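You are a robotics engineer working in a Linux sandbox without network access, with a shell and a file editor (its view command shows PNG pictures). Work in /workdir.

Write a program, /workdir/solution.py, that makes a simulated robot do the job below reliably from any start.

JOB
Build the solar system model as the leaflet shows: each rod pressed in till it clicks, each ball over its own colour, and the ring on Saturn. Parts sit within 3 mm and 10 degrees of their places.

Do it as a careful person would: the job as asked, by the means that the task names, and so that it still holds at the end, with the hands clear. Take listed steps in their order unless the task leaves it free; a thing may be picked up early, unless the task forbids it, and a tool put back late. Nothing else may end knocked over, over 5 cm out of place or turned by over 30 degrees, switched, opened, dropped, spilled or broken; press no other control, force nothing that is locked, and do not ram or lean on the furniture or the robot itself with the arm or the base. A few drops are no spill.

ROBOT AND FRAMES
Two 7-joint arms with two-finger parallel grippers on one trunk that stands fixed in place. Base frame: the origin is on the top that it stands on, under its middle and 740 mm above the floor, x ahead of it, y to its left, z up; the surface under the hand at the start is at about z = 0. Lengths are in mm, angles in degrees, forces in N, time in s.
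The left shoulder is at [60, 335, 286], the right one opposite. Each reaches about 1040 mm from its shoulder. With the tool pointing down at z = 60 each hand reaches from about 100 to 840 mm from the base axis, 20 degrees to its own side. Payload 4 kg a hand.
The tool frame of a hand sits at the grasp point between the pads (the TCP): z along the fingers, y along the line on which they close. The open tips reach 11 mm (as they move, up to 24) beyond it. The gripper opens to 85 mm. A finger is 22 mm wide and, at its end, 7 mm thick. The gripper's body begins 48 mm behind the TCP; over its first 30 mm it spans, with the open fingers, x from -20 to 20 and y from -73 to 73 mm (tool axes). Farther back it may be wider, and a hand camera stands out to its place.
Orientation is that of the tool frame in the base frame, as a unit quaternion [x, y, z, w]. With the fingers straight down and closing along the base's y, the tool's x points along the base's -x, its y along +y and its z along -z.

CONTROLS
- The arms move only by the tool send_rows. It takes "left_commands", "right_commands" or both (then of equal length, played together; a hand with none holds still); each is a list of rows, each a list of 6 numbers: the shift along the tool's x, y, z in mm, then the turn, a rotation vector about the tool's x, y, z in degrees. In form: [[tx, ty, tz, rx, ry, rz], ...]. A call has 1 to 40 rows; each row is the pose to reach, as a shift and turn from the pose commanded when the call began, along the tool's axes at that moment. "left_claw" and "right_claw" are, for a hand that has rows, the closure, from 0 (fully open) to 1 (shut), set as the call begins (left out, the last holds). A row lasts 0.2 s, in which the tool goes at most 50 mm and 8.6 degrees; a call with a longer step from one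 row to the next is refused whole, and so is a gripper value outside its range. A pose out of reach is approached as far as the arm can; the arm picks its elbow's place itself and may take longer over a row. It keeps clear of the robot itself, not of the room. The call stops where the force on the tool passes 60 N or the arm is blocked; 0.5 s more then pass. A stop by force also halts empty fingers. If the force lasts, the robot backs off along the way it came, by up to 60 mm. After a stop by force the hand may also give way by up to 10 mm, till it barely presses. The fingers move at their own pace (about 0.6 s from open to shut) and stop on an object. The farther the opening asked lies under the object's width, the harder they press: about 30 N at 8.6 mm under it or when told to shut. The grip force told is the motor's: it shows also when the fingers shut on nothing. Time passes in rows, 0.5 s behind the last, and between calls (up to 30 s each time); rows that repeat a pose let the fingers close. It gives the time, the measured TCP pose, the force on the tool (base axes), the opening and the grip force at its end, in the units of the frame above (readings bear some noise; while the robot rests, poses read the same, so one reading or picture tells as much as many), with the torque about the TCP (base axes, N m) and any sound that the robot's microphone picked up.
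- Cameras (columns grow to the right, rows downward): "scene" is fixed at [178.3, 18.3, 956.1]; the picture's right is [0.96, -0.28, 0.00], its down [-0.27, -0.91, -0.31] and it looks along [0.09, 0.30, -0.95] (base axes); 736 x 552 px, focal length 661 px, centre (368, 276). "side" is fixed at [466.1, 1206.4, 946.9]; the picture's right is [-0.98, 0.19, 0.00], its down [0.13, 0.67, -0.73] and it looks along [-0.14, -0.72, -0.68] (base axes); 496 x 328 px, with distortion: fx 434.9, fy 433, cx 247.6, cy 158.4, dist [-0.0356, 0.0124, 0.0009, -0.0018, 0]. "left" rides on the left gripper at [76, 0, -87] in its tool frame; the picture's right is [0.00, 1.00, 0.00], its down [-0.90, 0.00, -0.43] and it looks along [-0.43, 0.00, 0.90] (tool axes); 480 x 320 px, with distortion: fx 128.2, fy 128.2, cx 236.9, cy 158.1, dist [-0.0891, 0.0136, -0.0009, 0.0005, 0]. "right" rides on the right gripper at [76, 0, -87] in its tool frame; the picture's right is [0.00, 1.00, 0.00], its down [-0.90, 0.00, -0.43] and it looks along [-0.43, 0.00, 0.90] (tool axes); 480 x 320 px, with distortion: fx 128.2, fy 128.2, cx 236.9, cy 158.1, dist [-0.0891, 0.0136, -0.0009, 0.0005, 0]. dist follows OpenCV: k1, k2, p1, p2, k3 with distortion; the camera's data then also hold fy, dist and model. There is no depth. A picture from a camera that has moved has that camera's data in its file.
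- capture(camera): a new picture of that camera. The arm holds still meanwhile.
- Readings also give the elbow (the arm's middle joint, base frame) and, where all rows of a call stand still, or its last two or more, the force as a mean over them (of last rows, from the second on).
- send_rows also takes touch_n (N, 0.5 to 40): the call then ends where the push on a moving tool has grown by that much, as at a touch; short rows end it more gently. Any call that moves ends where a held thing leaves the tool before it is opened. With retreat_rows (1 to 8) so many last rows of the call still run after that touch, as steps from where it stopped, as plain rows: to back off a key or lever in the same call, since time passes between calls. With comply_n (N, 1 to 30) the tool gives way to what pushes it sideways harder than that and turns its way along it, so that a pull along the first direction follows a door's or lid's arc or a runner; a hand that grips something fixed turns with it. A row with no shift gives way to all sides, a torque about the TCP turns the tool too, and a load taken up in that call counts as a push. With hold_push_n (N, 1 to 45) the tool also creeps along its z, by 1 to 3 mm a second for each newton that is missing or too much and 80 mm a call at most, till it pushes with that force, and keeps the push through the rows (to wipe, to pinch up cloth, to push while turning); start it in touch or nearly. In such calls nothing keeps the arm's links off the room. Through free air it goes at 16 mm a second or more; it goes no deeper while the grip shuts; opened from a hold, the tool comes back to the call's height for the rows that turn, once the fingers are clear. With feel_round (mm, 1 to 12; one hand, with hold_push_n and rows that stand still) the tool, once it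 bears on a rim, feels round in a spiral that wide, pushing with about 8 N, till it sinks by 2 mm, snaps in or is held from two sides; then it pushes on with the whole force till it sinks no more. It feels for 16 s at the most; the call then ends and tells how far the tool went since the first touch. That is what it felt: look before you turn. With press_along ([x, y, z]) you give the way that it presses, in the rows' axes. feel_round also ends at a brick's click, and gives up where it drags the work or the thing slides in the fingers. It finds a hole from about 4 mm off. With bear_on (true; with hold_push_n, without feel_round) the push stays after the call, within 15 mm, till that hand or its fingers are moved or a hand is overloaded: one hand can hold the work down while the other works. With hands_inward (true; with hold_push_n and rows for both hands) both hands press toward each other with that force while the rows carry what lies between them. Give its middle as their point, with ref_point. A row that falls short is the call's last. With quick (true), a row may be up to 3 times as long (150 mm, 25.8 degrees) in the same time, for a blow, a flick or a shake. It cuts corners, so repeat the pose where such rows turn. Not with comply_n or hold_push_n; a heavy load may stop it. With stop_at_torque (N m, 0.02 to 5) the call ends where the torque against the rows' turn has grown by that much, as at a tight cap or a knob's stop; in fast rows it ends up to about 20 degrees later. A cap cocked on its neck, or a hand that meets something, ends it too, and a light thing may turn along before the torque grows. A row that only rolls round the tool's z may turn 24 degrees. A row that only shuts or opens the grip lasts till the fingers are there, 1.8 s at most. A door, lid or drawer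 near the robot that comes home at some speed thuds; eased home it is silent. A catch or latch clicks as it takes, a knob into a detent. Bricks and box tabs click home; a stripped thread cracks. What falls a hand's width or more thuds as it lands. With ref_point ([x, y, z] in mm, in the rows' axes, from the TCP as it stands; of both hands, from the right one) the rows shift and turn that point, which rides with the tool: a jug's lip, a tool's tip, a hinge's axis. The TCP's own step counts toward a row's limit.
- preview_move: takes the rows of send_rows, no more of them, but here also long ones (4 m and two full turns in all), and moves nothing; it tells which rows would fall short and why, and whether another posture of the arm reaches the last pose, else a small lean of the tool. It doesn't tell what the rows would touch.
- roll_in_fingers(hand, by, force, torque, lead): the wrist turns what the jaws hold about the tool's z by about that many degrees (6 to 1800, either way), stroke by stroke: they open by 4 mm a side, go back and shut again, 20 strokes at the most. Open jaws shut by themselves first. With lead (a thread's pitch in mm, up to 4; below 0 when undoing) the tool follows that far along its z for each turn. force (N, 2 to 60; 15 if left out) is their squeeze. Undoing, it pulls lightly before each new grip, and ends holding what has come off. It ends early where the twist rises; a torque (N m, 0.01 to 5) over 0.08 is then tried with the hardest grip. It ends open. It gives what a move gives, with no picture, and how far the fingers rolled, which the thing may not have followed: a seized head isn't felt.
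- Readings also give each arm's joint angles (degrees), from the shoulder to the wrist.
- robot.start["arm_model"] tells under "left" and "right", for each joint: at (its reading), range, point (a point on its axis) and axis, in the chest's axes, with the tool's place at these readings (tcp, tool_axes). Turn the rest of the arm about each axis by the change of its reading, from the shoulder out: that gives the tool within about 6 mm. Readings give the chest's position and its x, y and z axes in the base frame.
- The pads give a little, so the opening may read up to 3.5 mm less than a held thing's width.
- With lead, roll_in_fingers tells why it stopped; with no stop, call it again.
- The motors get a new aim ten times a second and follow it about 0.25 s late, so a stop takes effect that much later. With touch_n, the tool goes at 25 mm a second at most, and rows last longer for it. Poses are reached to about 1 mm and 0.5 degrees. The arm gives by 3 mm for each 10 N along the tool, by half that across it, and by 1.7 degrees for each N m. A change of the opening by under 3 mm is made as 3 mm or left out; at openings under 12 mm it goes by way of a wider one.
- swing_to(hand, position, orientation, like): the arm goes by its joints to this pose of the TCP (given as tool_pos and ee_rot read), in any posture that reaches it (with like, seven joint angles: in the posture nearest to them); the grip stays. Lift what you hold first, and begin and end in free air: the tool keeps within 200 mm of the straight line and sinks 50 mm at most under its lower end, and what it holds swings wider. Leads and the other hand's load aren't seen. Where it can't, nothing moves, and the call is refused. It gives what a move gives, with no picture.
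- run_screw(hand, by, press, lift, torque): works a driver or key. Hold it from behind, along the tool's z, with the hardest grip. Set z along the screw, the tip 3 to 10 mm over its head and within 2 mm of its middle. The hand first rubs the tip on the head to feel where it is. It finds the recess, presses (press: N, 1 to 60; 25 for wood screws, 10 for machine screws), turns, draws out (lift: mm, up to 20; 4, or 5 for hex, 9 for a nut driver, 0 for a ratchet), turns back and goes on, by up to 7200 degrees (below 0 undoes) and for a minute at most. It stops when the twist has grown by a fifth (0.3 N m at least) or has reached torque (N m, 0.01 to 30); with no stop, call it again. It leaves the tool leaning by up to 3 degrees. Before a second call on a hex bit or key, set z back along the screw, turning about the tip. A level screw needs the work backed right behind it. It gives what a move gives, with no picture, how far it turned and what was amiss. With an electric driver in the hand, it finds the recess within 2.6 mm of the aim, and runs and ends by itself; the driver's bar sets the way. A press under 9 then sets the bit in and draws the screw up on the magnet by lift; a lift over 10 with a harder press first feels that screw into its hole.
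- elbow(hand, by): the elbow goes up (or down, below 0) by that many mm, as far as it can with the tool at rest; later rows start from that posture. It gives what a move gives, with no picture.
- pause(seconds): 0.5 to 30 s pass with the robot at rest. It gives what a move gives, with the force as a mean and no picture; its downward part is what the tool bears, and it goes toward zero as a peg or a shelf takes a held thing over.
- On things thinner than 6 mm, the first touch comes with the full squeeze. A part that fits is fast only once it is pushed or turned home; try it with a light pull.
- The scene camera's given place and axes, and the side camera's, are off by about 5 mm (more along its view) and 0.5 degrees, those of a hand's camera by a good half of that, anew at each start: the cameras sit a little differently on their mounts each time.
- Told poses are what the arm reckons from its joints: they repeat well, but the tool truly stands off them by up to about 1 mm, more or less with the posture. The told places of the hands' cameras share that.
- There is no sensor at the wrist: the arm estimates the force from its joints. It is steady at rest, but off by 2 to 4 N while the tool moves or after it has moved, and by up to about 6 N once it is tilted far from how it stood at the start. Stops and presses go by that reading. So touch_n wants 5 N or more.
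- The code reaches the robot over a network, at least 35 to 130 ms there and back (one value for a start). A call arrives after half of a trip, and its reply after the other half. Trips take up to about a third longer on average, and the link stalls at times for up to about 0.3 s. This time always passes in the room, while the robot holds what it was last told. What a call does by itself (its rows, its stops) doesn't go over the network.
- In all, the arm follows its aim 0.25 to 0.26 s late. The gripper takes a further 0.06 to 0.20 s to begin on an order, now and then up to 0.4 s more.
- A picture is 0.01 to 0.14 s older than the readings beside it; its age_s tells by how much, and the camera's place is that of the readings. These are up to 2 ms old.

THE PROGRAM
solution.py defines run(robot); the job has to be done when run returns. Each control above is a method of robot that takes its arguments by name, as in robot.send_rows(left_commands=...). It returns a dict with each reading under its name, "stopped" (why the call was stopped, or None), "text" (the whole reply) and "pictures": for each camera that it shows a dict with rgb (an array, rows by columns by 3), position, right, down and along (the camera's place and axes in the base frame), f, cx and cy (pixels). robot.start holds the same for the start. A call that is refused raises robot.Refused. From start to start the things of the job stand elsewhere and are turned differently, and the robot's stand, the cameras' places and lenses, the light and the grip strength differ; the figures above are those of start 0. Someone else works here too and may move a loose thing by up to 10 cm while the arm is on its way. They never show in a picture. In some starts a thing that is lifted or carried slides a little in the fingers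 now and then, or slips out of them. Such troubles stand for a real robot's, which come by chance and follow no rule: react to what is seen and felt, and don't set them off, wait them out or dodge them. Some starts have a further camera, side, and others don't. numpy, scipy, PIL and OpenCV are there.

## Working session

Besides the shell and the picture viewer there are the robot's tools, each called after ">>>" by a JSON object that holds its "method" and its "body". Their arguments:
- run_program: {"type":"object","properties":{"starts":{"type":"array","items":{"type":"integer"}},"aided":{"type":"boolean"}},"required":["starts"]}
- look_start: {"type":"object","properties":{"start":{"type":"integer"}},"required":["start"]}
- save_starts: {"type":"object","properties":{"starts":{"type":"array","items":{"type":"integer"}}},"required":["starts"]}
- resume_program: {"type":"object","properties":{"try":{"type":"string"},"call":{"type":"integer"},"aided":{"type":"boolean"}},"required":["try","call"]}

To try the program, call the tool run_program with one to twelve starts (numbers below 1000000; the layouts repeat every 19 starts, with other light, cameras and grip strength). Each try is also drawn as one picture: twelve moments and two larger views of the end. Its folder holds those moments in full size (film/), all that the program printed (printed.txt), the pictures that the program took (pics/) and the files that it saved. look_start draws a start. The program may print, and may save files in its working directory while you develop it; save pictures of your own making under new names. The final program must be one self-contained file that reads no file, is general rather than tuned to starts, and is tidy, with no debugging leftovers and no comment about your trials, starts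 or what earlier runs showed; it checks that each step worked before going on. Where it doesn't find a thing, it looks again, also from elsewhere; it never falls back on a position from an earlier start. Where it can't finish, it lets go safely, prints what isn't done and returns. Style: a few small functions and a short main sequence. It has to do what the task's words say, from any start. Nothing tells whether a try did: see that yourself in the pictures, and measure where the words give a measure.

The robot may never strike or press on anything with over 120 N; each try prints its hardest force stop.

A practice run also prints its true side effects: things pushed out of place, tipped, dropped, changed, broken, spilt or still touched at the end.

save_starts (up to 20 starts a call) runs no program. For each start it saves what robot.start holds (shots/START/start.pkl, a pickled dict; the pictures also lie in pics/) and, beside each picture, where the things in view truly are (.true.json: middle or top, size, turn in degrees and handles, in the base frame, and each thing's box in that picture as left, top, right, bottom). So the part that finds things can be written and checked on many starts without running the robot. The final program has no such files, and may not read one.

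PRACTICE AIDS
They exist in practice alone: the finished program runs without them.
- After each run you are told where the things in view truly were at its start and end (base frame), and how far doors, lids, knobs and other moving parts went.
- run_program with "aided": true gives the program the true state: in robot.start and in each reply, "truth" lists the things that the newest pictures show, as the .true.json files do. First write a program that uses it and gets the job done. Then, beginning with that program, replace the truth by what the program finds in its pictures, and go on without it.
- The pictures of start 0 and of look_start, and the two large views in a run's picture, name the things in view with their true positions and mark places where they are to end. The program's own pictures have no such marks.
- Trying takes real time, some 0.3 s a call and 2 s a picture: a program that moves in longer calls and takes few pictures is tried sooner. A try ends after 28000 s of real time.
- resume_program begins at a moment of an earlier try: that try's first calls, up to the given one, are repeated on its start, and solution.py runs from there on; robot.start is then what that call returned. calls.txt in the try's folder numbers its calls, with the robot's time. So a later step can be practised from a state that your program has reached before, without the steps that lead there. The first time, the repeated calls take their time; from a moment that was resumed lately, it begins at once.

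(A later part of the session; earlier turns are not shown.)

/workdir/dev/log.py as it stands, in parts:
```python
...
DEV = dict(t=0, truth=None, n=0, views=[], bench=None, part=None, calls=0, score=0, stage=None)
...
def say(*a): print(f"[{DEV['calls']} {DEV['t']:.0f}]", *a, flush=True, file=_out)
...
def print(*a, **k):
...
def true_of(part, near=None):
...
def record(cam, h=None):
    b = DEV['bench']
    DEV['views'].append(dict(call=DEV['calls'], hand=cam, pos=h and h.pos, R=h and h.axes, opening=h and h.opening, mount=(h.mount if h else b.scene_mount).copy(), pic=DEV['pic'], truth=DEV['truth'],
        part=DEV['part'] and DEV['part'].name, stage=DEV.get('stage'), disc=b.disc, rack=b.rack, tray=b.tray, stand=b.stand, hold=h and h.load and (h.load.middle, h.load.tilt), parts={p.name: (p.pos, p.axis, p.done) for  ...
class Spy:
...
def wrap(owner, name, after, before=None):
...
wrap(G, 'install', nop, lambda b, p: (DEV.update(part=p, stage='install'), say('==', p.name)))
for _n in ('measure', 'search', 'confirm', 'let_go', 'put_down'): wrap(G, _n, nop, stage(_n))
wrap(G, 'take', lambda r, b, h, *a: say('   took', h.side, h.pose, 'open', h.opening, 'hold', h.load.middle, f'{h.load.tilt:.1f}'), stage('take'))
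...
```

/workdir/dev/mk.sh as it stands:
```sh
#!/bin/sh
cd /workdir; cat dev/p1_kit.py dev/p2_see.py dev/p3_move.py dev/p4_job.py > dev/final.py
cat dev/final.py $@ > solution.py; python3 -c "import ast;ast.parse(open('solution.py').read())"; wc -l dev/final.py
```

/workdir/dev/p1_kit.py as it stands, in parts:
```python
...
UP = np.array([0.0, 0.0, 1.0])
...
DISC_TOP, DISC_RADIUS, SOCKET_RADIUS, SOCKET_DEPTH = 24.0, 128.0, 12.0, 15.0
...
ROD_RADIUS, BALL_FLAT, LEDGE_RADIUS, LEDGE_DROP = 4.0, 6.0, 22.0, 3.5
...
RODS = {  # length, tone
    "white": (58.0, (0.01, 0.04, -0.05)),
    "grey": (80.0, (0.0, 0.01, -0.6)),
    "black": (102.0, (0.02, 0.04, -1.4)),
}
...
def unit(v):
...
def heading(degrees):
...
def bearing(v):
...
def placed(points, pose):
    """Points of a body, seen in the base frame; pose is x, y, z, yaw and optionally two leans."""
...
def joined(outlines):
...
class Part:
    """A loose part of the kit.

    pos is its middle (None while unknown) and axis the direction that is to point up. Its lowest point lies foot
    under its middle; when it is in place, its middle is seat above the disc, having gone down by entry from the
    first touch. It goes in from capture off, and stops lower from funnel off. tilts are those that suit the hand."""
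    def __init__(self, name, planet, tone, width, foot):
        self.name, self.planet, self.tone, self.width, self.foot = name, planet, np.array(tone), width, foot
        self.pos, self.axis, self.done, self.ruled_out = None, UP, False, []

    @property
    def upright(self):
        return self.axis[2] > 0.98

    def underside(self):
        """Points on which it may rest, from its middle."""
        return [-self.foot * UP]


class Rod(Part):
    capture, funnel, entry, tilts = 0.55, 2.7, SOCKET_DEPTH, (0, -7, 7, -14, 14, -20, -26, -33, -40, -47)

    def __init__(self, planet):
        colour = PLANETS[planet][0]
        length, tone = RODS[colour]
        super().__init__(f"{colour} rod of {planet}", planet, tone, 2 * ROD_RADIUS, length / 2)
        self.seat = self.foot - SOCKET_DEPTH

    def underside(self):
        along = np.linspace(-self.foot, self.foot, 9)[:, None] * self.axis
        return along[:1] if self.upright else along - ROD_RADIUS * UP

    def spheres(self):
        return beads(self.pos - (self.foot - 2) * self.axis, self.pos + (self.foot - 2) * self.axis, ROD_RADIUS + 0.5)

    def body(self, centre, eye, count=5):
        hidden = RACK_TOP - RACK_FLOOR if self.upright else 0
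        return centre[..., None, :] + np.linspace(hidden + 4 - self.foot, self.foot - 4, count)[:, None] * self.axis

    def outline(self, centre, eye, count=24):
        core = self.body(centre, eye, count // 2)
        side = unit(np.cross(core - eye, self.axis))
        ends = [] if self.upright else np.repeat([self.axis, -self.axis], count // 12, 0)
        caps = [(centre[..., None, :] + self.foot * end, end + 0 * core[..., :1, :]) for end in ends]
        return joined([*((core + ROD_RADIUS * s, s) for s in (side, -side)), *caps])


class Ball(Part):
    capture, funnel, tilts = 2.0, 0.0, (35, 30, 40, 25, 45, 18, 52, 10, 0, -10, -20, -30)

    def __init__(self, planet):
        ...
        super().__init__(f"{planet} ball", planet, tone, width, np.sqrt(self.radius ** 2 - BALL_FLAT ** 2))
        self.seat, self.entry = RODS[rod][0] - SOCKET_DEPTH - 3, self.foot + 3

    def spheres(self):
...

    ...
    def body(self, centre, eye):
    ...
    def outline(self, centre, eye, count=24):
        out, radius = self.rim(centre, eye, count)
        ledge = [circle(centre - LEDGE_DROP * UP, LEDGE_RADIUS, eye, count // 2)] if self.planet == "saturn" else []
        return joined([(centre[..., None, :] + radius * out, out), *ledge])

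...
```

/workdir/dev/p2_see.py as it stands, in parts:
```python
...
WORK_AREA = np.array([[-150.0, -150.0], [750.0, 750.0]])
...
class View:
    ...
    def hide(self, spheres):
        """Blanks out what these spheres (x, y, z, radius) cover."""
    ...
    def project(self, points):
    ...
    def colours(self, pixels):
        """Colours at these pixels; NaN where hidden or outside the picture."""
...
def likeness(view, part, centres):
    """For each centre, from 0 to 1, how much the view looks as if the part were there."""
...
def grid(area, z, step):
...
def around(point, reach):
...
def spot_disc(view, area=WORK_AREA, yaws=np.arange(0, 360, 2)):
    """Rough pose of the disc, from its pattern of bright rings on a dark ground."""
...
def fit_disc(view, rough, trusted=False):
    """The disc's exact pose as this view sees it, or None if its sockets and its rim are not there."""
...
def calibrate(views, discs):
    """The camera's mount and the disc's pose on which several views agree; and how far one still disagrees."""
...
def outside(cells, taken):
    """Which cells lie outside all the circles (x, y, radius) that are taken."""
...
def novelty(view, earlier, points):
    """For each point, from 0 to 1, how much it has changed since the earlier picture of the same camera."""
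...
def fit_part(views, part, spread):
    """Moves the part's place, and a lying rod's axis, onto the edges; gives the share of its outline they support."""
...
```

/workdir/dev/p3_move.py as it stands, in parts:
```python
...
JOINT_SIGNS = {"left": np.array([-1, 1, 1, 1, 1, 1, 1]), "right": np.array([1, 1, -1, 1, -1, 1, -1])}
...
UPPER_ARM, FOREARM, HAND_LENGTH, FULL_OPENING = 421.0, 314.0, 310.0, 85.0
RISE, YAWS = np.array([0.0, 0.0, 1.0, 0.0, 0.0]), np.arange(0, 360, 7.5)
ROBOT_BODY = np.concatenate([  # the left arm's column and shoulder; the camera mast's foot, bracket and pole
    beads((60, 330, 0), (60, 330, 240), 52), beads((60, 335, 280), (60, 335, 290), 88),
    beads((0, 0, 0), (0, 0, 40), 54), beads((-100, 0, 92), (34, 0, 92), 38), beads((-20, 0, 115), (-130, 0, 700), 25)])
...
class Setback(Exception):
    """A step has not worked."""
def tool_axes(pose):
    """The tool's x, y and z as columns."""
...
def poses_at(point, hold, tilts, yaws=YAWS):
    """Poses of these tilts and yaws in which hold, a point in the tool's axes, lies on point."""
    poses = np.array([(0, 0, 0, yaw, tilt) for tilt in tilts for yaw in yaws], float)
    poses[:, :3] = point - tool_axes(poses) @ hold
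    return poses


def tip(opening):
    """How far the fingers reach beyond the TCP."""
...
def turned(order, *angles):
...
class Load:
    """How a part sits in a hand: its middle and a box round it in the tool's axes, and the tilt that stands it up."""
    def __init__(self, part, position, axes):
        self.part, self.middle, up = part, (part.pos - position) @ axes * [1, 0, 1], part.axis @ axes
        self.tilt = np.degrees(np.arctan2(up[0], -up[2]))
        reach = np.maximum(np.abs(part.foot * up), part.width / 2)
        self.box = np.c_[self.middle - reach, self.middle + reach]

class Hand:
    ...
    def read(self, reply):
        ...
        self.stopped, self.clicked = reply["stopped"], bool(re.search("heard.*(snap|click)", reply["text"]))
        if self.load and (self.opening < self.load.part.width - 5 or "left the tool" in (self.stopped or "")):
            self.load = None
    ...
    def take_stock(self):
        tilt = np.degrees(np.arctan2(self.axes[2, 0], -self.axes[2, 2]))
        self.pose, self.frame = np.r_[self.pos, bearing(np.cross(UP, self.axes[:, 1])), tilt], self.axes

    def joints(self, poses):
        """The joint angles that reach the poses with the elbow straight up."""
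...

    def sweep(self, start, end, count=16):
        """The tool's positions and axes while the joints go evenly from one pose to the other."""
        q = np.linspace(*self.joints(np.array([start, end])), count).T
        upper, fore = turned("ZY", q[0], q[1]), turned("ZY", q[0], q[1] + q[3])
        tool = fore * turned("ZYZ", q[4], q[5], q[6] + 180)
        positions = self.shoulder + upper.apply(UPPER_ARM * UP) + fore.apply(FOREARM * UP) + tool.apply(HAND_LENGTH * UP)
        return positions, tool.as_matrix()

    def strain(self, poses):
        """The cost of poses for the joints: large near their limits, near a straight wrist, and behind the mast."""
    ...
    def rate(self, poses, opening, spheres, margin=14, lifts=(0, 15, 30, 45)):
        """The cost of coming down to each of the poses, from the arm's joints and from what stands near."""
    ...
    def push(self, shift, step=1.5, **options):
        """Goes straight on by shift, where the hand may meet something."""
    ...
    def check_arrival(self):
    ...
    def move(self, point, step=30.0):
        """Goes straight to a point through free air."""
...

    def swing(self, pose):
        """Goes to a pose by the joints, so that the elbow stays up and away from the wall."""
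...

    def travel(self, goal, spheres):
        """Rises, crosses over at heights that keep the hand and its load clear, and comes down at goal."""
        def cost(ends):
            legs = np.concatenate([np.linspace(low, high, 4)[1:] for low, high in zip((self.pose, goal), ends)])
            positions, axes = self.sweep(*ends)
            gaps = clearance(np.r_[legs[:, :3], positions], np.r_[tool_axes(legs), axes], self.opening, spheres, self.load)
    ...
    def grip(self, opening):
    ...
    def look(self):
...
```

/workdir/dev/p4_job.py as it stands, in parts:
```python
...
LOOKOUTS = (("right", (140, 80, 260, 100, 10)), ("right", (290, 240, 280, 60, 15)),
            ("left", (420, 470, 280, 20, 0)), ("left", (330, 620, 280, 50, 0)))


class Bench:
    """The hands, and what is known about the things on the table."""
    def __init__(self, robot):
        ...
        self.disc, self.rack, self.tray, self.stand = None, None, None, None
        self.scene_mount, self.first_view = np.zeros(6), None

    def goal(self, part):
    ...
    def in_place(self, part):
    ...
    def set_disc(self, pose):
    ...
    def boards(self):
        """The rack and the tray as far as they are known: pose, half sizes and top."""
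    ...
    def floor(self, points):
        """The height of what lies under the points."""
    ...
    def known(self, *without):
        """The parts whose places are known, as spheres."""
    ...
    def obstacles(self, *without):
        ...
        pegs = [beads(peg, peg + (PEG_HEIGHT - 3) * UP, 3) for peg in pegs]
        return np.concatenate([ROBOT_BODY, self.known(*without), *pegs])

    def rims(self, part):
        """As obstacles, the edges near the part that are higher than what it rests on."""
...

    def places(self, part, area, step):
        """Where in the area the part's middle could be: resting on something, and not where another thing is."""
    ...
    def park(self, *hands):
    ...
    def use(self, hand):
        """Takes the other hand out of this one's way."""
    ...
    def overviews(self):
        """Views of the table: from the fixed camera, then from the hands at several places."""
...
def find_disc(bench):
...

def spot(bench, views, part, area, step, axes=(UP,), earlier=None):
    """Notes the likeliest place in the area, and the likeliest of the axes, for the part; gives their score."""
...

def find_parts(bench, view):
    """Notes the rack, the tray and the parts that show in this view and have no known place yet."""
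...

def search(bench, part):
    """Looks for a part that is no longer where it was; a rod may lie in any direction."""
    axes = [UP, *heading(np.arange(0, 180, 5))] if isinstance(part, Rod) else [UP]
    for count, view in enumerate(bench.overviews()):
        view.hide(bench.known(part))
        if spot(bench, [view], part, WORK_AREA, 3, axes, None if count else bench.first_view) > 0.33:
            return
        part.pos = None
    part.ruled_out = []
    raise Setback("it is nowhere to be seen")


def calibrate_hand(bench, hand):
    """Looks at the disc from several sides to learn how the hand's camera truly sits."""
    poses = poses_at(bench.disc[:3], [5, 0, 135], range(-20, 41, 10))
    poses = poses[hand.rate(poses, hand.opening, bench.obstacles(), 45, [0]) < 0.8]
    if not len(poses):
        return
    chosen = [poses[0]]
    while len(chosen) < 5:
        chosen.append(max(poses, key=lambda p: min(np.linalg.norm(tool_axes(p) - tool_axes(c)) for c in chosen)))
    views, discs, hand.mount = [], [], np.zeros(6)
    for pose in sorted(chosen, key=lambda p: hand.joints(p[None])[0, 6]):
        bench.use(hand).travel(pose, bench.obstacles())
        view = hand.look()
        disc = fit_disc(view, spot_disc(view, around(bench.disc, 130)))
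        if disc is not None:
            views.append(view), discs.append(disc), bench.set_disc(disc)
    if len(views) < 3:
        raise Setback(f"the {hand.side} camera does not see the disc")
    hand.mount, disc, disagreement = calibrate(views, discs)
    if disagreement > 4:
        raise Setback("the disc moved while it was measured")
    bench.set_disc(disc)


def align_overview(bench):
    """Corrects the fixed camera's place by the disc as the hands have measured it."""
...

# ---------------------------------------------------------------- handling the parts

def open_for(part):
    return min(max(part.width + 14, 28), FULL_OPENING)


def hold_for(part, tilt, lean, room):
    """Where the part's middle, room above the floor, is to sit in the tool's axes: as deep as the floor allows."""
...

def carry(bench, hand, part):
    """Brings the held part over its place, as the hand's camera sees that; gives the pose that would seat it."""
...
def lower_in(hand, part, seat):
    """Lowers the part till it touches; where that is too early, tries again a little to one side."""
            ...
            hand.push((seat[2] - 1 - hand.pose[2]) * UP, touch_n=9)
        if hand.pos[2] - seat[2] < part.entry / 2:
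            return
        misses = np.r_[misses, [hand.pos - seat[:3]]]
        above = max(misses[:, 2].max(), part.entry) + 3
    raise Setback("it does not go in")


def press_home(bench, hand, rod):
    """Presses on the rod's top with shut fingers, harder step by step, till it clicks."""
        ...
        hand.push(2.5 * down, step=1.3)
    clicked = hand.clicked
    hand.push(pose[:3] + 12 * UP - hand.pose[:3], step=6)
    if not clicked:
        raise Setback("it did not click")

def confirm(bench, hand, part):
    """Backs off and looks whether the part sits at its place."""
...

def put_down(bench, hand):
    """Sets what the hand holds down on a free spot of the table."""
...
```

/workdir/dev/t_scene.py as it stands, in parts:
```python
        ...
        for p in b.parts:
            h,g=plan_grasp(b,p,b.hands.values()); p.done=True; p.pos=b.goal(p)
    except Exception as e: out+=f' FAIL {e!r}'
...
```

View /workdir/runs/018_start8/film.png

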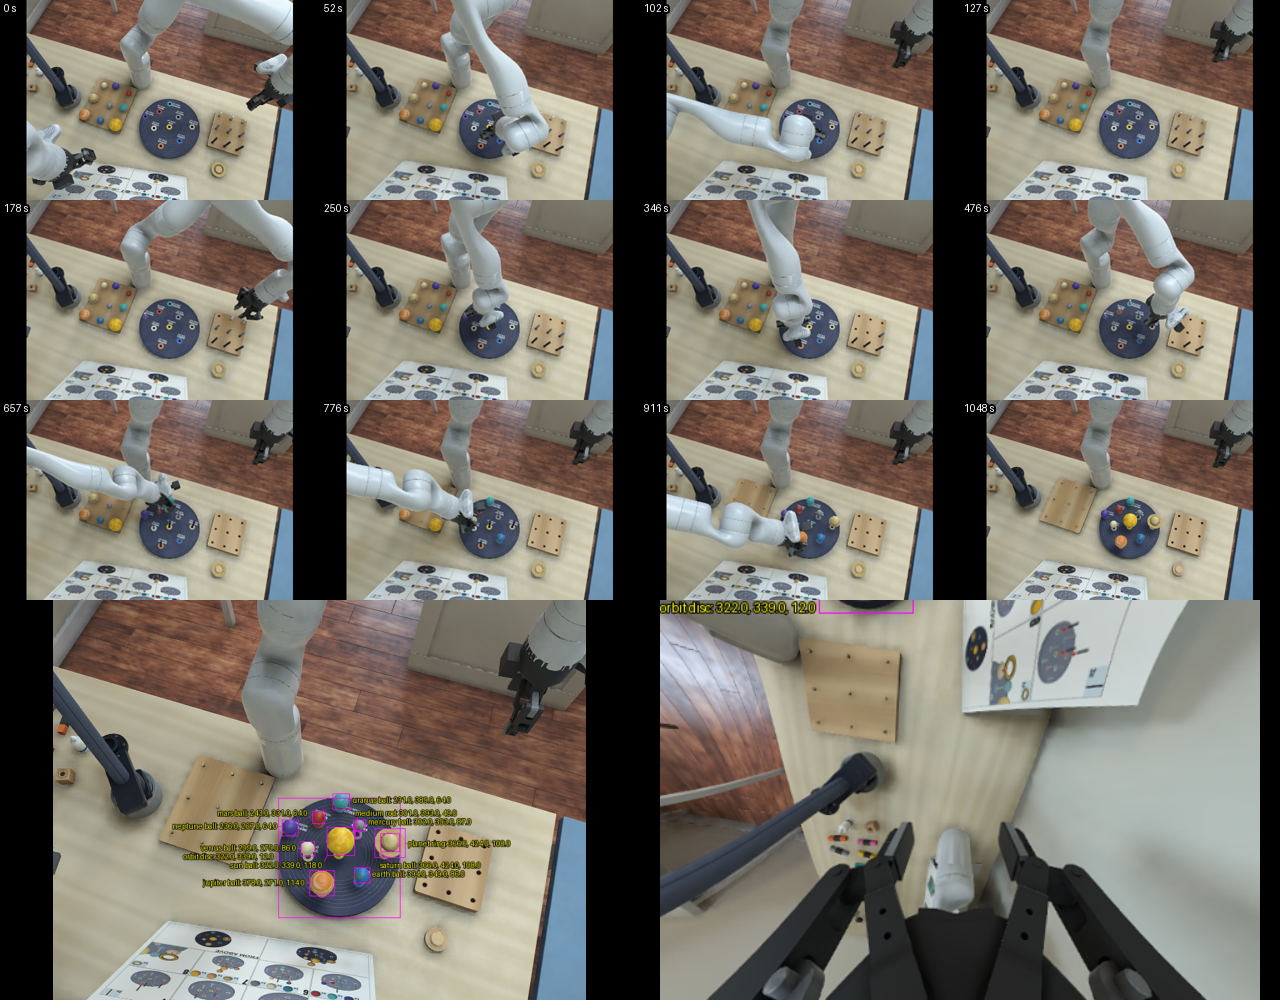

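```bash
cd /workdir && for s in 7 8; do cut -c1-220 runs/018_start$s/trace.txt | grep  'hops\|calib' | sed 's/.*hops//' | tr '\n' '|'; echo;  awk '/== saturn ball/{f=1} f' runs/018_start$s/trace.txt | cut -c1-200; done
```

```text
[14 61] calib [0.92, -0.64, 4.94, 0.51, -0.37, -0.18] [332.1 364.1  24.  230.5] 0.13 5|[25 95] calib [1.86, -1.56, 2.78, 0.16, -0.36, -0.22] [332.3 364.6  24.  230.5] 0.55 5| (0.1,0.3)1.0| (0.3,0.3)1.1| (0.3,0.2)2.4| (0.2,0.1)1.2| (0.2,0.1)12.4 (-0.2,-0.3)1.3| (0.1,0.1)12.9 (-0.1,0.3)12.6 (-0.5,0.4)12.4 (-0.5,0.1)1.0| (0.1,0.2)1.3| (0.0,0.0)1.1| (0.3,0.1)1.3| (-0.2,0.3)1.3| (0.4,0.3)-0.3| (-0.1,0.8)0.4n| (0.1,-0.3)-0.0| (0.2,-0.1)-0.4| (0.1,0.6)-0.1| (0.9,0.4)0.1n| (-0.2,0.3)5.8 (0.2,0.8)5.7n| (0.1,0.1)9.0 (0.3,0.0)9.0| (0.3,0.4)-0.2|
[476 805] == saturn ball
[483 819]    fit 2v score 0.49 sup 0.59 [54.4 97.  29.1]  moved [0.1 0.6 0.1] true (array([0.6, 1. , 0.9]), 0)
[489 829]    took right [ 55.7  98.   67.8 217.5  30. ] open 43.2 hold [-3.3 -0.   8.5] 30.1
[492 838]    disc [-0.3 -0.3  0.1  0.2]
[492 838]    fit 1v score 0.49 sup 0.68 [364.6 453.6 167.9]  moved [ 0.  -1.   0.4] true (array([-0.6,  0.4,  0.1]), 0)
[492 838]    seat [362.9 454.4 117.   67.5  30.1]
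[494 845]    hops (0.9,0.4)0.1n
[497 849]    fit 1v score 0.49 sup 0.75 [363.9 454.8 109.8]  moved [0.4 0.1 1.8] true (array([-0.9,  0.2, -0.8]), 0)
[497 849] == jupiter ball
[508 865]    fit 3v score 0.76 sup 0.94 [115.4  37.9  34.6]  moved [-0.3  0.1  0.3] true (array([-0.4, -0.9,  0.4]), 0)
[514 875]    took right [116.7  37.9  72.7 180.   30. ] open 45.1 hold [-3.5 -0.   7.8] 30.1
[518 885]    disc [ 0.1  1.  -0.2 -0.3]
[518 885]    fit 1v score 0.76 sup 0.88 [395.8 304.4 172.8]  moved [-0.2  0.7 -0.2] true (array([ 0.2, -0.4,  0.2]), 0)
[518 885]    seat [395.3 302.9 116.5  60.   30.1]
[521 894]    hops (-0.2,0.3)5.8 (0.2,0.8)5.7n
[524 897]    fit 1v score 0.76 sup 1.00 [396.  304.1 112.1]  moved [ 0.4 -0.2  4.1] true (array([ 0. , -0.1,  1.9]), 0)
[524 897] PRINT jupiter ball: it does not seem to sit right
[527 904] == jupiter ball
[536 915]    fit 3v score 0.76 sup 0.69 [396.1 304.7 110. ]  moved [0.5 0.4 2. ] true (array([-0.1, -0.7,  4. ]), 0)
[536 915] == sun ball
[545 929]    fit 3v score 0.91 sup 0.99 [216.9 139.7  38. ]  moved [-0.3 -0.2 -0.3] true (array([ 0.1, -0.7,  1. ]), 0)
[551 938]    took right [217.7 139.5  75.1 165.   35. ] open 53.1 hold [-3.7 -0.   6.6] 34.9
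[555 945]    disc [ 0.2 -0.5  0.   0.1]
[555 945]    fit 1v score 0.91 sup 0.78 [332.7 364.7 177.3]  moved [ 0.2 -0.5  0.7] true (array([-0.7,  0.3, -0.3]), 0)
[555 945]    seat [331.9 364.4 115.5  97.5  34.9]
[558 954]    hops (0.1,0.1)9.0 (0.3,0.0)9.0
[561 957]    fit 1v score 0.91 sup 0.98 [331.9 364.6 114.9]  moved [-0.2  0.   6.9] true (array([0.1, 0.4, 3.1]), 0)
[561 957] PRINT sun ball: it does not seem to sit right
[564 964] == sun ball
[573 975]    fit 3v score 0.66 sup 0.49 [331.6 367.4 108.3]  moved [-0.4  2.9  0.3] true (array([ 0.4, -2.4,  9.7]), 0)
[573 975] == ring
[581 988]    fit 3v score 0.82 sup 0.95 [562.1 434.7  16. ]  moved [ 0.6  0.7 -0.5] true (array([-0.1,  0.3,  1. ]), 0)
[586 997]    took left [562.1 434.7  52.1   7.5   8. ] open 57.3 hold [-0.5 -0.   6.3] 7.9
[589 1001]    disc [ 0.  -0.5 -0.4  0. ]
[589 1001]    fit 1v score 0.82 sup 0.67 [363.7 454.9 164.1]  moved [-0.2 -0.2 -1.4] true (array([0.3, 0.1, 1.9]), 0)
[589 1001]    seat [364.  454.6 114.3  22.5   7.9]
[591 1007]    hops (0.3,0.4)-0.2
[594 1010]    fit 1v score 0.82 sup 0.85 [365.1 455.  110.2]  moved [1.  0.5 2.2] true (array([-1.1, -0. , -2.2]), 0)
[597 1016] PRINT The model is built.
[597 1016] PRINT end 838 s real, cpu 61
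[17 66] calib [1.03, 4.81, -5.51, 0.25, 0.14, 0.0] [322.7 338.2  24.  223.3] 0.27 5|[29 102] calib [0.81, -2.09, 2.13, 0.27, 0.1, -0.07] [323.1 338.1  24.  223.2] 0.36 5| (0.5,0.3)1.2| (-0.4,0.2)1.4| (0.1,0.3)12.5 (-0.2,-0.0)0.8| (-0.1,-0.3)12.8 (-0.1,0.1)12.5 (0.8,0.2)13.2 (-0.9,0.3)1.0| (0.2,-0.2)1.2| (0.2,0.3)12.2 (-0.0,0.2)12.1 (0.1,-0.2)12.5 (-0.6,0.7)0.7| (-0.1,0.1)12.9 (0.1,-0.4)12.9 (-0.8,0.0)0.8| (0.1,0.1)12.7 (-0.1,0.0)1.0| (0.2,0.1)0.9| (-0.1,0.2)-0.9| (0.3,0.9)-0.3n| (0.2,0.6)-0.1n| (0.1,0.2)-0.3| (0.7,0.0)-0.1| (-0.3,0.5)-0.8n| (0.2,0.2)0.3n| (0.3,0.4)5.3 (0.6,0.8)5.2n| (0.1,-0.2)9.1 (0.3,-0.2)9.0| (0.6,-0.2)-0.5|
[486 832] == saturn ball
[493 844]    fit 3v score 0.52 sup 0.77 [55.4 97.4 29.1]  moved [-0.2 -0.7  0.1] true (array([-0.4,  0.6,  0.9]), 0)
[499 854]    took right [ 56.4  98.2  67.9 217.5  25. ] open 43.2 hold [-2.1 -0.   8.5] 25.1
[501 863]    disc [-0.2  0.5  0.5 -0.2]
[501 863]    fit 1v score 0.52 sup 0.61 [366.4 422.8 167.4]  moved [ 0.  -1.1  0.2] true (array([-1.4,  1.2, -0.4]), 0)
[501 863]    seat [365.9 423.7 116.6  67.5  25.1]
[503 870]    hops (0.2,0.2)0.3n
[506 874]    fit 1v score 0.52 sup 0.74 [366.8 424.3 109.6]  moved [0.2 0.1 1.6] true (array([-0.8,  0.7, -0.6]), 0)
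[506 874] == jupiter ball
[518 892]    fit 3v score 0.77 sup 0.95 [115.7  37.5  34. ]  moved [ 0.   1.  -0.2] true (array([-0.7, -0.5,  1. ]), 0)
[524 902]    took right [117.   37.5  72.2 180.   30. ] open 45.1 hold [-3.1  0.   8. ] 30.0
[528 911]    disc [ 0.5 -0.  -0.1  0.1]
[528 911]    fit 1v score 0.77 sup 0.91 [378.3 270.4 173.1]  moved [ 0.1 -0.1 -0.2] true (array([-1.3,  0.6,  0.9]), 0)
[528 911]    seat [378.6 269.2 116.5  75.   30. ]
[531 920]    hops (0.3,0.4)5.3 (0.6,0.8)5.2n
[534 924]    fit 1v score 0.77 sup 0.86 [379.2 270.1 111.5]  moved [ 0.2 -0.3  3.5] true (array([-1.2,  0.9,  2.5]), 0)
[534 924] PRINT jupiter ball: it does not seem to sit right
[537 931] == jupiter ball
[544 940]    fit 3v score 0.76 sup 0.73 [379.4 271.1 109.8]  moved [0.4 0.7 1.8] true (array([-1.4, -0.1,  4.2]), 0)
[544 940] == sun ball
[556 956]    fit 3v score 0.94 sup 0.99 [217.5 139.2  38. ]  moved [-0.  -0.6 -0.4] true (array([-0.5, -0.2,  1. ]), 0)
[562 966]    took right [218.2 139.   75.1 165.   35. ] open 53.3 hold [-3.5  0.   6.9] 35.0
[566 973]    disc [-0.3 -0.2  0.3  0. ]
[566 973]    fit 1v score 0.94 sup 0.88 [323.7 338.2 177.3]  moved [ 0.2 -0.3  0.2] true (array([-0.7, -0.2,  0.7]), 0)
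[566 973]    seat [322.9 337.7 115.6  90.   35. ]
[569 983]    hops (0.1,-0.2)9.1 (0.3,-0.2)9.0
[572 986]    fit 1v score 0.94 sup 1.00 [323.3 338.1 114.8]  moved [ 0.2 -0.4  6.8] true (array([-1.3,  0.9,  3.2]), 0)
[572 986] PRINT sun ball: it does not seem to sit right
[575 993] == sun ball
[584 1004]    fit 3v score 0.73 sup 0.52 [323.3 340.7 108.3]  moved [0.1 2.2 0.3] true (array([-1.3, -1.7,  9.7]), 0)
[584 1004] == ring
[592 1018]    fit 3v score 0.80 sup 0.98 [562.7 435.   15.9]  moved [-0.3 -0.5 -0.6] true (array([-0.7, -0. ,  1.1]), 0)
[597 1027]    took left [562.7 435.   52.1  15.    8. ] open 57.1 hold [-0.9 -0.   6.2] 8.1
[600 1031]    disc [-0.5  0.1  0.4  0.1]
[600 1031]    fit 1v score 0.80 sup 0.66 [366.4 423.6 166.1]  moved [0.  0.  0.2] true (array([-0.4, -0.6,  0.9]), 0)
[600 1031]    seat [365.9 424.3 114.3  15.    8.1]
[602 1038]    hops (0.6,-0.2)-0.5
[605 1041]    fit 1v score 0.80 sup 0.95 [366.6 423.5 109. ]  moved [ 0.7 -0.8  1. ] true (array([-0.6,  0.5, -1. ]), 0)
[608 1048] PRINT The model is built.
[608 1048] PRINT end 874 s real, cpu 59
```

```bash
cd /workdir && python3 - <<'E'
def sub(path, *pairs):
    s=open(path).read()
    for a,b in pairs:
        assert a in s, (path, a)
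        s=s.replace(a,b)
    open(path,'w').write(s)
def between(path,a,b,new):
    s=open(path).read(); i=s.index(a); j=s.index(b,i) if b else len(s)
    open(path,'w').write(s[:i]+new+s[j:])

sub('dev/p1_kit.py',
('''        self.seat, self.entry = RODS[rod][0] - SOCKET_DEPTH - 3, self.foot + 3
''','''        bore = min(1.2 * self.radius, 20)
        self.seat, self.entry = RODS[rod][0] - SOCKET_DEPTH + self.radius - bore, bore - self.radius + self.foot
'''),
('''if self.planet == "saturn" else []
        return joined([(centre[..., None, :] + radius * out, out), *ledge])''','''if self.width > 2 * self.radius else []
        return joined([(centre[..., None, :] + radius * out, out), *(ledge if self.upright else [])])'''),
("self.pos, self.axis, self.done, self.ruled_out = None, UP, False, []","self.pos, self.axis, self.strayed, self.done, self.ruled_out = None, UP, False, False, []"),
("= 0.55, 2.7, SOCKET_DEPTH, (0, -7, 7, -14, 14, -20, -26, -33, -40, -47)","= 0.65, 2.7, SOCKET_DEPTH, (0, -7, 7, -14, 14, -20, -26, -33)"),
("(35, 30, 40, 25, 45, 18, 52, 10, 0, -10, -20, -30)","(35, 30, 40, 25, 45, 18, 52, 10, 0, -10, -20)"),
('''        return [-self.foot * UP]
''','''        return [-self.foot * UP]

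    def attitudes(self, roughly_known):
        """The directions that its axis may have."""
        return [self.axis]
'''),
('''        return along[:1] if self.upright else along - ROD_RADIUS * UP
''','''        return along[:1] if self.upright else along - ROD_RADIUS * UP

    def attitudes(self, roughly_known):
        if not roughly_known:
            return [UP, *heading(np.arange(0, 180, 5))]
        turns = itertools.product((-5, 0, 5), np.arange(-0.4, 0.41, 0.1))
        return [UP] if self.upright else [unit(heading(bearing(self.axis) + turn) + rise * UP) for turn, rise in turns]
'''))

open('dev/p2_see.py','a').write('''

def spot_hole(views, ball):
    """The direction from the ball's middle in which its hole shows as a dark spot, and how dark that is."""
    height = np.linspace(-0.85, 0.999, 2500)[:, None]
    ways = np.sqrt(1 - height ** 2) * heading(137.508 * np.arange(len(height))) + height * UP
    across, turn = unit(np.cross(ways, UP))[:, None], heading(np.arange(0, 360, 45))
    out = turn[:, :1] * across + turn[:, 1:2] * np.cross(ways[:, None], across)
    mouth, lip = (ball.pos + ball.foot * ways[:, None] + radius * out for radius in (2.3, BALL_FLAT + 1))
    total, weights = 0, 0.15
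    for view in views:
        inner, outer = (np.log(view.colours(view.project(points)).max(-1) + 10) for points in (mouth, lip))
        dark = np.sort(outer, 1)[:, 1:4].mean(1) - inner.mean(1)
        weight = np.clip(ways @ unit(view.eye - ball.pos) - 0.3, 0, 1) * np.isfinite(dark)
        total, weights = total + weight * np.nan_to_num(dark), weights + weight
    return ways[(total / weights).argmax()], (total / weights).max()
''')

sub('dev/p3_move.py',
('''self.opening < self.load.part.width - 5 or''','''self.opening < self.load.part.width / 2 or'''),
('''    poses[:, :3] = point - tool_axes(poses) @ hold
''','''    poses[:, :3] = point - tool_axes(poses) @ hold
'''),
('''    """How a part sits in a hand: its middle and a box round it in the tool's axes, and the tilt that stands it up."""
    def __init__(self, part, position, axes):
        self.part, self.middle, up = part, (part.pos - position) @ axes * [1, 0, 1], part.axis @ axes
        self.tilt = np.degrees(np.arctan2(up[0], -up[2]))
        reach = np.maximum(np.abs(part.foot * up), part.width / 2)
''','''    """How a part sits in a hand: its middle, its axis and a box round it, in the tool's axes."""
    def __init__(self, part, position, axes):
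        self.part, self.middle, self.axis = part, (part.pos - position) @ axes * [1, 0, 1], part.axis @ axes
        self.tilt = righting_tilt(self.axis)
        reach = np.maximum(np.abs(part.foot * self.axis), part.width / 2)
'''),
('''def tip(opening):''','''def righting_tilt(axis):
    """The tilt at which a direction in the tool's axes points as far up as it can."""
    return np.degrees(np.arctan2(axis[..., 0], -axis[..., 2]))


def tip(opening):'''),
('''        tilt = np.degrees(np.arctan2(self.axes[2, 0], -self.axes[2, 2]))
        self.pose, self.frame = np.r_[self.pos, bearing(np.cross(UP, self.axes[:, 1])), tilt], self.axes
''','''        self.pose = np.r_[self.pos, bearing(np.cross(UP, self.axes[:, 1])), righting_tilt(UP @ self.axes)]
        self.frame = self.axes
'''))
between('dev/p3_move.py','    def sweep(','    def strain(','''    def sweep(self, start, end, count=16):
        """The tool's positions and axes, and the joint angles, while these go evenly from one pose to the other."""
        q = np.linspace(*self.joints(np.array([start, end])), count).T
        upper, fore = turned("ZY", q[0], q[1]), turned("ZY", q[0], q[1] + q[3])
        tool = fore * turned("ZYZ", q[4], q[5], q[6] + 180)
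        positions = self.shoulder + upper.apply(UPPER_ARM * UP) + fore.apply(FOREARM * UP) + tool.apply(HAND_LENGTH * UP)
        return positions, tool.as_matrix(), q.T

''')
between('dev/p3_move.py','    def swing(','    def travel(','''    def swing(self, goal, stages=1):
        """Goes to a pose by the joints, so that the elbow stays up and away from the wall; if refused, in stages."""
        for position, axes, posture in list(zip(*self.sweep(self.pose, goal, stages + 1)))[1:]:
            try:
                self.read(self.robot.swing_to(
                    hand=self.side, position=position.tolist(), orientation=Rotation.from_matrix(axes).as_quat().tolist(),
                    like=(posture * JOINT_SIGNS[self.side]).tolist()))
            except self.robot.Refused as refusal:
                if stages == 1:
                    return self.swing(goal, 4)
                self.take_stock()
                raise Setback(f"the {self.side} arm cannot swing there ({refusal})") from refusal
            if self.stopped:
                break
        self.pose, self.frame = goal, tool_axes(goal)
        self.check_arrival()

''')
sub('dev/p3_move.py',("positions, axes = self.sweep(*ends)","positions, axes, _ = self.sweep(*ends)"))

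P='dev/p4_job.py'
sub(P,("self.scene_mount, self.first_view = np.zeros(6), None","self.scene_mount, self.first_view, self.felt = np.zeros(6), None, np.zeros((0, 4))"),
('''            ("left", (420, 470, 280, 20, 0)), ("left", (330, 620, 280, 50, 0)))
''','''            ("left", (420, 470, 280, 20, 0)), ("left", (330, 620, 280, 50, 0)))
TABLE_EDGES = np.array([(-0.707, 0.707, 0, 260), (0.707, 0.707, 0, 890), (0.707, -0.707, 0, 215)])
'''),
('''        return np.concatenate([ROBOT_BODY, self.known(*without), *pegs])''','''        return np.concatenate([ROBOT_BODY, self.felt, self.known(*without), *pegs])'''))
between(P,'    def rims(','    def places(','''    def raised(self, point):
        """As obstacles, those of the disc, the rack and the tray that are higher than the floor at the point."""
        rings = [radius * heading(np.arange(0, 360, 700 / radius)) for radius in np.arange(DISC_RADIUS - 8, 0, -20)]
        tops = [np.concatenate(rings) + self.disc[:3]]
        for pose, half, top in self.boards():
            x, y = np.meshgrid(*(np.linspace(8 - size, size - 8, 13) for size in half))
            tops.append(placed(np.c_[x.ravel(), y.ravel(), 0 * x.ravel()], pose) * [1, 1, 0] + top * UP)
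        tops = np.concatenate(tops)
        return np.insert(tops[tops[:, 2] > self.floor(point[None]) + 3] - 8 * UP, 3, 8, 1)

''')
between(P,'def spot(bench','def find_parts(','''def spot(bench, views, part, area, step, earlier=None):
    """Notes the likeliest place in the area, and the likeliest attitude, for the part; gives their score."""
    on_the_model = bench.goal(part) + np.arange(0, 1 if isinstance(part, Rod) else part.entry, 4)[:, None] * UP
    options = [(0.0, None, UP)]
    for part.axis in part.attitudes(part.pos is not None):
        cells = np.r_[bench.places(part, area, step), on_the_model if part.strayed and part.upright else on_the_model[:0]]
        new = np.ones(len(cells)) if earlier is None else novelty(views[0], earlier, part.body(cells, earlier.eye)).mean(1)
        cells, new = cells[new > 0.3], new[new > 0.3]
        if len(cells):
            score = new * np.mean([likeness(view, part, cells) for view in views], 0)
            options.append((score.max(), cells[score.argmax()], part.axis))
    score, part.pos, part.axis = max(options, key=lambda option: option[0])
    return score


''')
between(P,'def search(','def align_overview(','''def search(bench, part):
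    """Looks for a part that is no longer where it was."""
    part.strayed, part.axis = True, UP
    for count, view in enumerate(bench.overviews()):
        view.hide(bench.known(part))
        if spot(bench, [view], part, WORK_AREA, 3, None if count else bench.first_view) > 0.33:
            return
        part.pos = None
    part.ruled_out = []
    raise Setback("it is nowhere to be seen")


def look_around(bench, hand, poses, spheres):
    """Views from five of the poses that differ as much as can be."""
    chosen, axes = [0], tool_axes(poses)
    while len(chosen) < min(5, len(poses)):
        chosen.append(np.linalg.norm(axes[:, None] - axes[chosen], axis=(2, 3)).min(1).argmax())
    for pose in sorted(poses[chosen], key=lambda p: hand.joints(p[None])[0, 6]) if len(poses) else []:
        bench.use(hand).travel(pose, spheres)
        yield hand.look()


def calibrate_hand(bench, hand):
    """Looks at the disc from several sides to learn how the hand's camera truly sits."""
    poses, spheres, hand.mount = poses_at(bench.disc[:3], [5, 0, 135], range(-20, 41, 10)), bench.obstacles(), np.zeros(6)
    views = list(look_around(bench, hand, poses[hand.rate(poses, hand.opening, spheres, 45, [0]) < 0.8], spheres))
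    discs = [fit_disc(view, spot_disc(view, around(bench.disc, 130))) for view in views]
    seen = [(view, disc) for view, disc in zip(views, discs) if disc is not None]
    if len(seen) < 3:
        raise Setback(f"the {hand.side} camera does not see the disc")
    hand.mount, disc, disagreement = calibrate(*zip(*seen))
    if disagreement > 4:
        raise Setback("the disc moved while it was measured")
    bench.set_disc(disc)


''')
between(P,'def hold_for(','def carry(','''def hold_for(part, room, *tilts):
    """Where the pads are to meet the part, whose middle is room above the floor: as deep as these tilts allow."""
    sin, cos = np.sin(np.radians(tilts)), np.cos(np.radians(tilts))
    aside = -6 * sin.mean(0)
    depth = np.minimum(((room - 1.3 - 11 * abs(sin) - aside * sin) / cos).min(0), 14)
    return np.stack([aside, 0 * aside, tip(part.width) - depth], -1), depth


def best_pose(hand, poses, opening, spheres):
    cost = hand.rate(poses, opening, spheres)
    return poses[cost.argmin()], cost.min()


def plan_direct(bench, part, hands):
    """The hand and the pose that suit both taking the upright part and setting it in its place; None if there is none."""
    near, best = np.r_[bench.obstacles(part), bench.raised(part.pos)], (8.0, None)
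    far = bench.obstacles(*(other for other in bench.parts if other.planet == part.planet))
    for rank, tilt in enumerate(part.tilts if part.upright else ()):
        hold, depth = hold_for(part, part.pos[2] - bench.floor(part.pos[None])[0], tilt)
        above, cost = part.handle * UP, 0.15 * rank + max(1 - depth, 0)
        for hand in hands:
            if cost < best[0]:
                grasp, taking = best_pose(hand, poses_at(part.pos + above, hold, [tilt]), open_for(part), near)
                setting = best_pose(hand, poses_at(bench.goal(part) + above, hold, [tilt]), open_for(part), far)[1]
                best = min(best, (cost + taking + setting, (hand, grasp, None)), key=lambda option: option[0])
    return best[1]


def plan_turn(bench, part, hands):
    """The hand, the pose, and the tilt for setting down, that bring a part as near to upright as can be."""
    lying = isinstance(part, Rod) and not part.upright
    yaws = bearing(part.axis) + np.array([0, 180]) if lying else YAWS
    poses = poses_at(part.pos, np.zeros(3), np.arange(LOWEST_TILT, HIGHEST_TILT + 1, 6), yaws)
    axis, tilts = part.axis @ tool_axes(poses), poses[:, 4]
    ends = -np.sign(axis[:, 2:]) if lying else 1
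    final = righting_tilt(ends * axis).clip(LOWEST_TILT, HIGHEST_TILT)
    lean = np.degrees(np.arccos((ends * axis * heading(final - 90)[:, [0, 2, 1]]).sum(1).clip(-1, 1)))
    if lying:
        final, lean = np.where(lean < 1, final, tilts), np.where(lean < 1, 0, 90)
    hold, depth = hold_for(part, part.pos[2] - bench.floor(part.pos[None])[0], tilts, *([] if lying else [final]))
    poses[:, :3] += part.handle * ends * part.axis - np.einsum("nij,nj->ni", tool_axes(poses), hold)
    near = np.r_[bench.obstacles(part), bench.raised(part.pos)]
    cost = np.array([hand.rate(poses, open_for(part), near, 10) for hand in hands])
    cost += lean / 20 + (np.abs(tilts) + np.abs(final)) / 150 + (0 if lying else np.maximum(4.5 - depth, 0))
    which, best = np.unravel_index(cost.argmin(), cost.shape)
    if cost.min() > 25:
        raise Setback("no hand can get at it")
    return hands[which], poses[best], final[best]


def plan_grasp(bench, part, hands):
    return plan_direct(bench, part, hands) or plan_turn(bench, part, hands)


def locate(bench, part, views):
    """Notes the part's exact place from close views."""
    expected = part.pos
    if not views:
        raise Setback("the hand cannot get a look at it")
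    score = spot(bench, views, part, around(expected, 16), 1.5)
    if score < 0.25 or fit_part(views, part, [3, 3, 2 if part.strayed else 0.3]) < 0.3:
        part.pos = None
        part.ruled_out.append((*expected[:2], 12))
        raise Setback("it is not where it was")


def measure(bench, hand, part, grasp):
    """Looks at the part from the left, from the right and from straight on."""
    views, spheres, axes = [], np.r_[bench.obstacles(), bench.raised(part.pos)], tool_axes(grasp)
    for side in (-1, 1, 0):
        sights = [(16 - 0.3 * back, side * aside, 70 + back) for back in (0, 25, 50, 80) for aside in (70, 45)]
        poses = np.array([np.r_[part.pos - axes @ sight, grasp[3:]] for sight in sights])
        cost = hand.rate(poses, hand.opening, spheres, 25, [0]) + np.arange(len(poses)) * 0.05
        if cost.min() < 3 or not (side or views):
            hand.travel(poses[cost.argmin()], spheres)
            views.append(hand.look())
    locate(bench, part, views)


def find_hole(bench, ball):
    """Looks at a ball that has strayed from all sides, to learn how it lies. A hole that shows nowhere is underneath."""
    spheres = np.r_[bench.obstacles(), bench.raised(ball.pos)]
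    poses = np.concatenate([poses_at(ball.pos, [0, 0, back], (-36, -24, -10, 10, 30)) for back in (60, 90, 130)])
    hand, free = max(((hand, hand.rate(poses, hand.opening, spheres, 20, [0]) < 1.5) for hand in bench.hands.values()),
                     key=lambda option: option[1].sum())
    views, others = list(look_around(bench, hand, poses[free], spheres)), bench.known(ball)
    for view in views:
        view.hide(others[np.linalg.norm(others[:, :3] - view.eye, axis=1) < np.linalg.norm(ball.pos - view.eye)])
    locate(bench, ball, views)
    way, darkness = spot_hole(views, ball)
    ball.axis = -way if darkness > 0.3 else ball.axis if ball.axis[2] > 0.5 else UP


def take(bench, hand, part, grasp):
    hand.travel(grasp + 45 * RISE, np.r_[bench.obstacles(), bench.raised(part.pos)])
    hand.push(grasp[:3] + 4 * UP - hand.pose[:3], step=4, touch_n=8)
    if hand.stopped:
        tips = [(0, side * (hand.opening / 2 + 4), tip(hand.opening) + 4) for side in (-1, 1)]
        bench.felt = np.r_[bench.felt[-2:], np.insert(hand.pos + tips @ hand.axes.T, 3, 3, 1)]
        raise Setback("the fingers met something on the way down")
    hand.move(grasp, step=2)
    hand.grip(0)
    if not 0.75 * part.width < hand.opening < part.width + 2:
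        raise Setback("the fingers did not close on it")
    if isinstance(part, Rod) and part.axis @ hand.axes[:, 2] > 0:
        part.axis = -part.axis
    hand.load = Load(part, hand.pos, hand.axes)
    part.pos, part.axis, part.strayed, part.ruled_out, bench.felt = None, UP, True, [], bench.felt[:0]
    hand.move(hand.pose + 30 * RISE, step=10)


''')
sub(P,('''# ---------------------------------------------------------------- handling the parts
''','''# ---------------------------------------------------------------- handling the parts

LOWEST_TILT, HIGHEST_TILT = -38, 52

'''),
('''        if hand.pos[2] - seat[2] < part.entry / 2:
            return
''','''        if hand.pos[2] - seat[2] < part.entry / 2:
            return True
'''),
('''    raise Setback("it does not go in")
''','''    hand.push(40 * UP, step=8)
    return False
'''),
('''    clicked = hand.clicked
    hand.push(pose[:3] + 12 * UP - hand.pose[:3], step=6)
    if not clicked:
''','''    home = hand.clicked or (hand.force[2] - idle > 50 and abs(hand.pos[2] - pose[2]) < 2)
    hand.push(pose[:3] + 12 * UP - hand.pose[:3], step=6)
    if not home:
'''))
between(P,'def put_down(',None,'''def put_down(bench, hand, tilt):
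    """Sets what the hand holds down at this tilt, where the table is free for the hand to lean both ways."""
    load, part = hand.load, hand.load.part
    spheres = np.r_[bench.obstacles(), bench.raised(np.zeros(3))]
    part.axis = tool_axes(np.array([0, 0, 0, 0, tilt])) @ load.axis
    spots = grid(around(bench.disc, 240), -min(point[2] for point in part.underside()), 40).reshape(-1, 3)
    spots = spots[(spots @ TABLE_EDGES[:, :3].T < TABLE_EDGES[:, 3] - 60).all(1) & (bench.floor(spots) == 0)
                  & outside(spots, spheres[:, [0, 1, 3]] + [0, 0, 40])]
    poses, low, high = (np.concatenate([poses_at(spot, load.middle, [each], YAWS[::2]) for spot in spots])
                        for each in (tilt, LOWEST_TILT, HIGHEST_TILT))
    cost = hand.rate(poses, open_for(part), spheres, lifts=[0, 40])
    easy = cost < cost.min() + 2
    cost[easy] += sum(hand.rate(each[easy], open_for(part), spheres, lifts=[0]).clip(0, 4) for each in (low, high)) / 4
    if cost.min() > 8:
        raise Setback("there is no room to set it down")
    bench.use(hand).travel(poses[cost.argmin()] + 25 * RISE, spheres)
    hand.push(-14 * UP, step=4, touch_n=6)
    if not hand.stopped:
        hand.push(-20 * UP, step=1, touch_n=5)
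    part.pos, part.axis = hand.pos + hand.axes @ load.middle, hand.axes @ load.axis
    part.axis = UP if part.upright else part.axis
    hand.grip(open_for(part))
    hand.move(hand.pose + 45 * RISE, step=10)


def let_go(bench):
    """Leaves both hands empty and clear of everything."""
    for hand in bench.hands.values():
        if hand.pos[2] < 200:
            if not hand.load:
                hand.grip(hand.opening + 8)
            hand.move(hand.pose + 45 * RISE, step=10)
        if hand.load:
            put_down(bench, hand, hand.load.tilt if LOWEST_TILT <= hand.load.tilt <= HIGHEST_TILT else hand.pose[4])
    bench.park(*bench.hands.values())


def approach(bench, part):
    """Finds and measures the part, and stands it up where it has fallen; gives the hand and the pose to take it in."""
    for _ in range(6):
        if part.pos is None:
            find_disc(bench)
            search(bench, part)
        if isinstance(part, Ball) and part.strayed and not bench.in_place(part):
            find_hole(bench, part)
        hand, grasp, _ = plan_grasp(bench, part, list(bench.hands.values()))
        bench.use(hand).grip(open_for(part))
        measure(bench, hand, part, grasp)
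        _, grasp, tilt = plan_grasp(bench, part, [hand])
        if tilt is None or bench.in_place(part):
            return hand, grasp
        take(bench, hand, part, grasp)
        put_down(bench, hand, tilt)
    raise Setback("it does not stay upright")


def install(bench, part):
    hand, grasp = approach(bench, part)
    if not bench.in_place(part):
        take(bench, hand, part, grasp)
        if not lower_in(hand, part, carry(bench, hand, part)):
            turned_over = LOWEST_TILT if hand.load.tilt > 7 else HIGHEST_TILT
            put_down(bench, hand, turned_over if isinstance(part, Ball) else hand.load.tilt)
            raise Setback("it does not go in")
        hand.grip(open_for(part))
        part.pos = bench.goal(part)
        if not isinstance(part, Rod):
            confirm(bench, hand, part)
    if isinstance(part, Rod):
        press_home(bench, hand, part)
    part.done = True


def insist(bench, name, step, *arguments, attempts=10):
    """Does a step, and begins it anew after a setback; tells whether it worked in the end."""
    for attempt in range(attempts):
        try:
            if attempt:
                let_go(bench)
            step(bench, *arguments)
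            return True
        except Setback as setback:
            print(f"{name}: {setback}")
    return False


def run(robot):
    bench = Bench(robot)
    if insist(bench, "getting ready", get_ready):
        for part in bench.parts:
            if not insist(bench, part.name, install, part):
                break
    insist(bench, "clearing the hands", let_go)
    missing = [part.name for part in bench.parts if not part.done]
    print("Not done: " + ", ".join(missing) if missing else "The model is built.")
''')
sub('dev/p1_kit.py',("        self.seat = self.foot - SOCKET_DEPTH\n","        self.seat, self.handle = self.foot - SOCKET_DEPTH, 0.36 * self.foot\n"),
('''tilts are those that suit the hand."""
''','''tilts are those that suit the hand."""
    handle = 0.0

'''))
s=open('dev/log.py').read()
s=s.replace("for _n in ('measure',","wrap(G, 'spot_hole', lambda r, v, p: say(f'   hole {len(v)}v dark {r[1]:.2f} tilt {np.degrees(np.arccos(-r[0][2])):.0f}', (-r[0]).round(2).tolist(), 'believed', p.axis.round(2).tolist(), 'true', true_of(p)))\nwrap(G, 'plan_turn', lambda r, *a: say('   turn', r[0].side, r[1], r[2].round()))\nwrap(G, 'put_down', lambda r, b, h, t: say('   put', h.pose, DEV['part'].pos, DEV['part'].axis.round(2).tolist()))\nfor _n in ('find_hole', 'measure',")
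s=s.replace("parts={p.name: (p.pos, p.axis, p.done) for p in b.parts}","parts={p.name: (p.pos, p.axis, p.done) for p in b.parts}, mounts={k: x.mount.copy() for k, x in b.hands.items()}, scene_mount=b.scene_mount.copy()")
open('dev/log.py','w').write(s)
E
sh dev/mk.sh && sed -i 's/h,g=plan_grasp(b,p,b.hands.values())/h,g,_=plan_direct(b,p,list(b.hands.values()))/' dev/t_scene.py && python3 dev/t_scene.py 0 6
```

```text
1139 dev/final.py
0 [11.9  2.5] rack [ 0.6 -1.9] tray [-0.4 -0.5] 135.0 313.5 [0.4, 0.64, 0.65, 0.95, 0.93, 0.94, 0.86, 0.83, 0.84, 0.6, 0.77, 0.88, 0.95] 14.0 3.8
6 [-2.8 12.3] rack [-2.2 -4.2] tray [-0.7  2.2] 135.0 315.0 [0.4, 0.49, 0.51, 0.89, 0.93, 0.85, 0.8, 0.73, 0.83, 0.43, 0.68, 0.88, 0.89] 14.1 4.4
```

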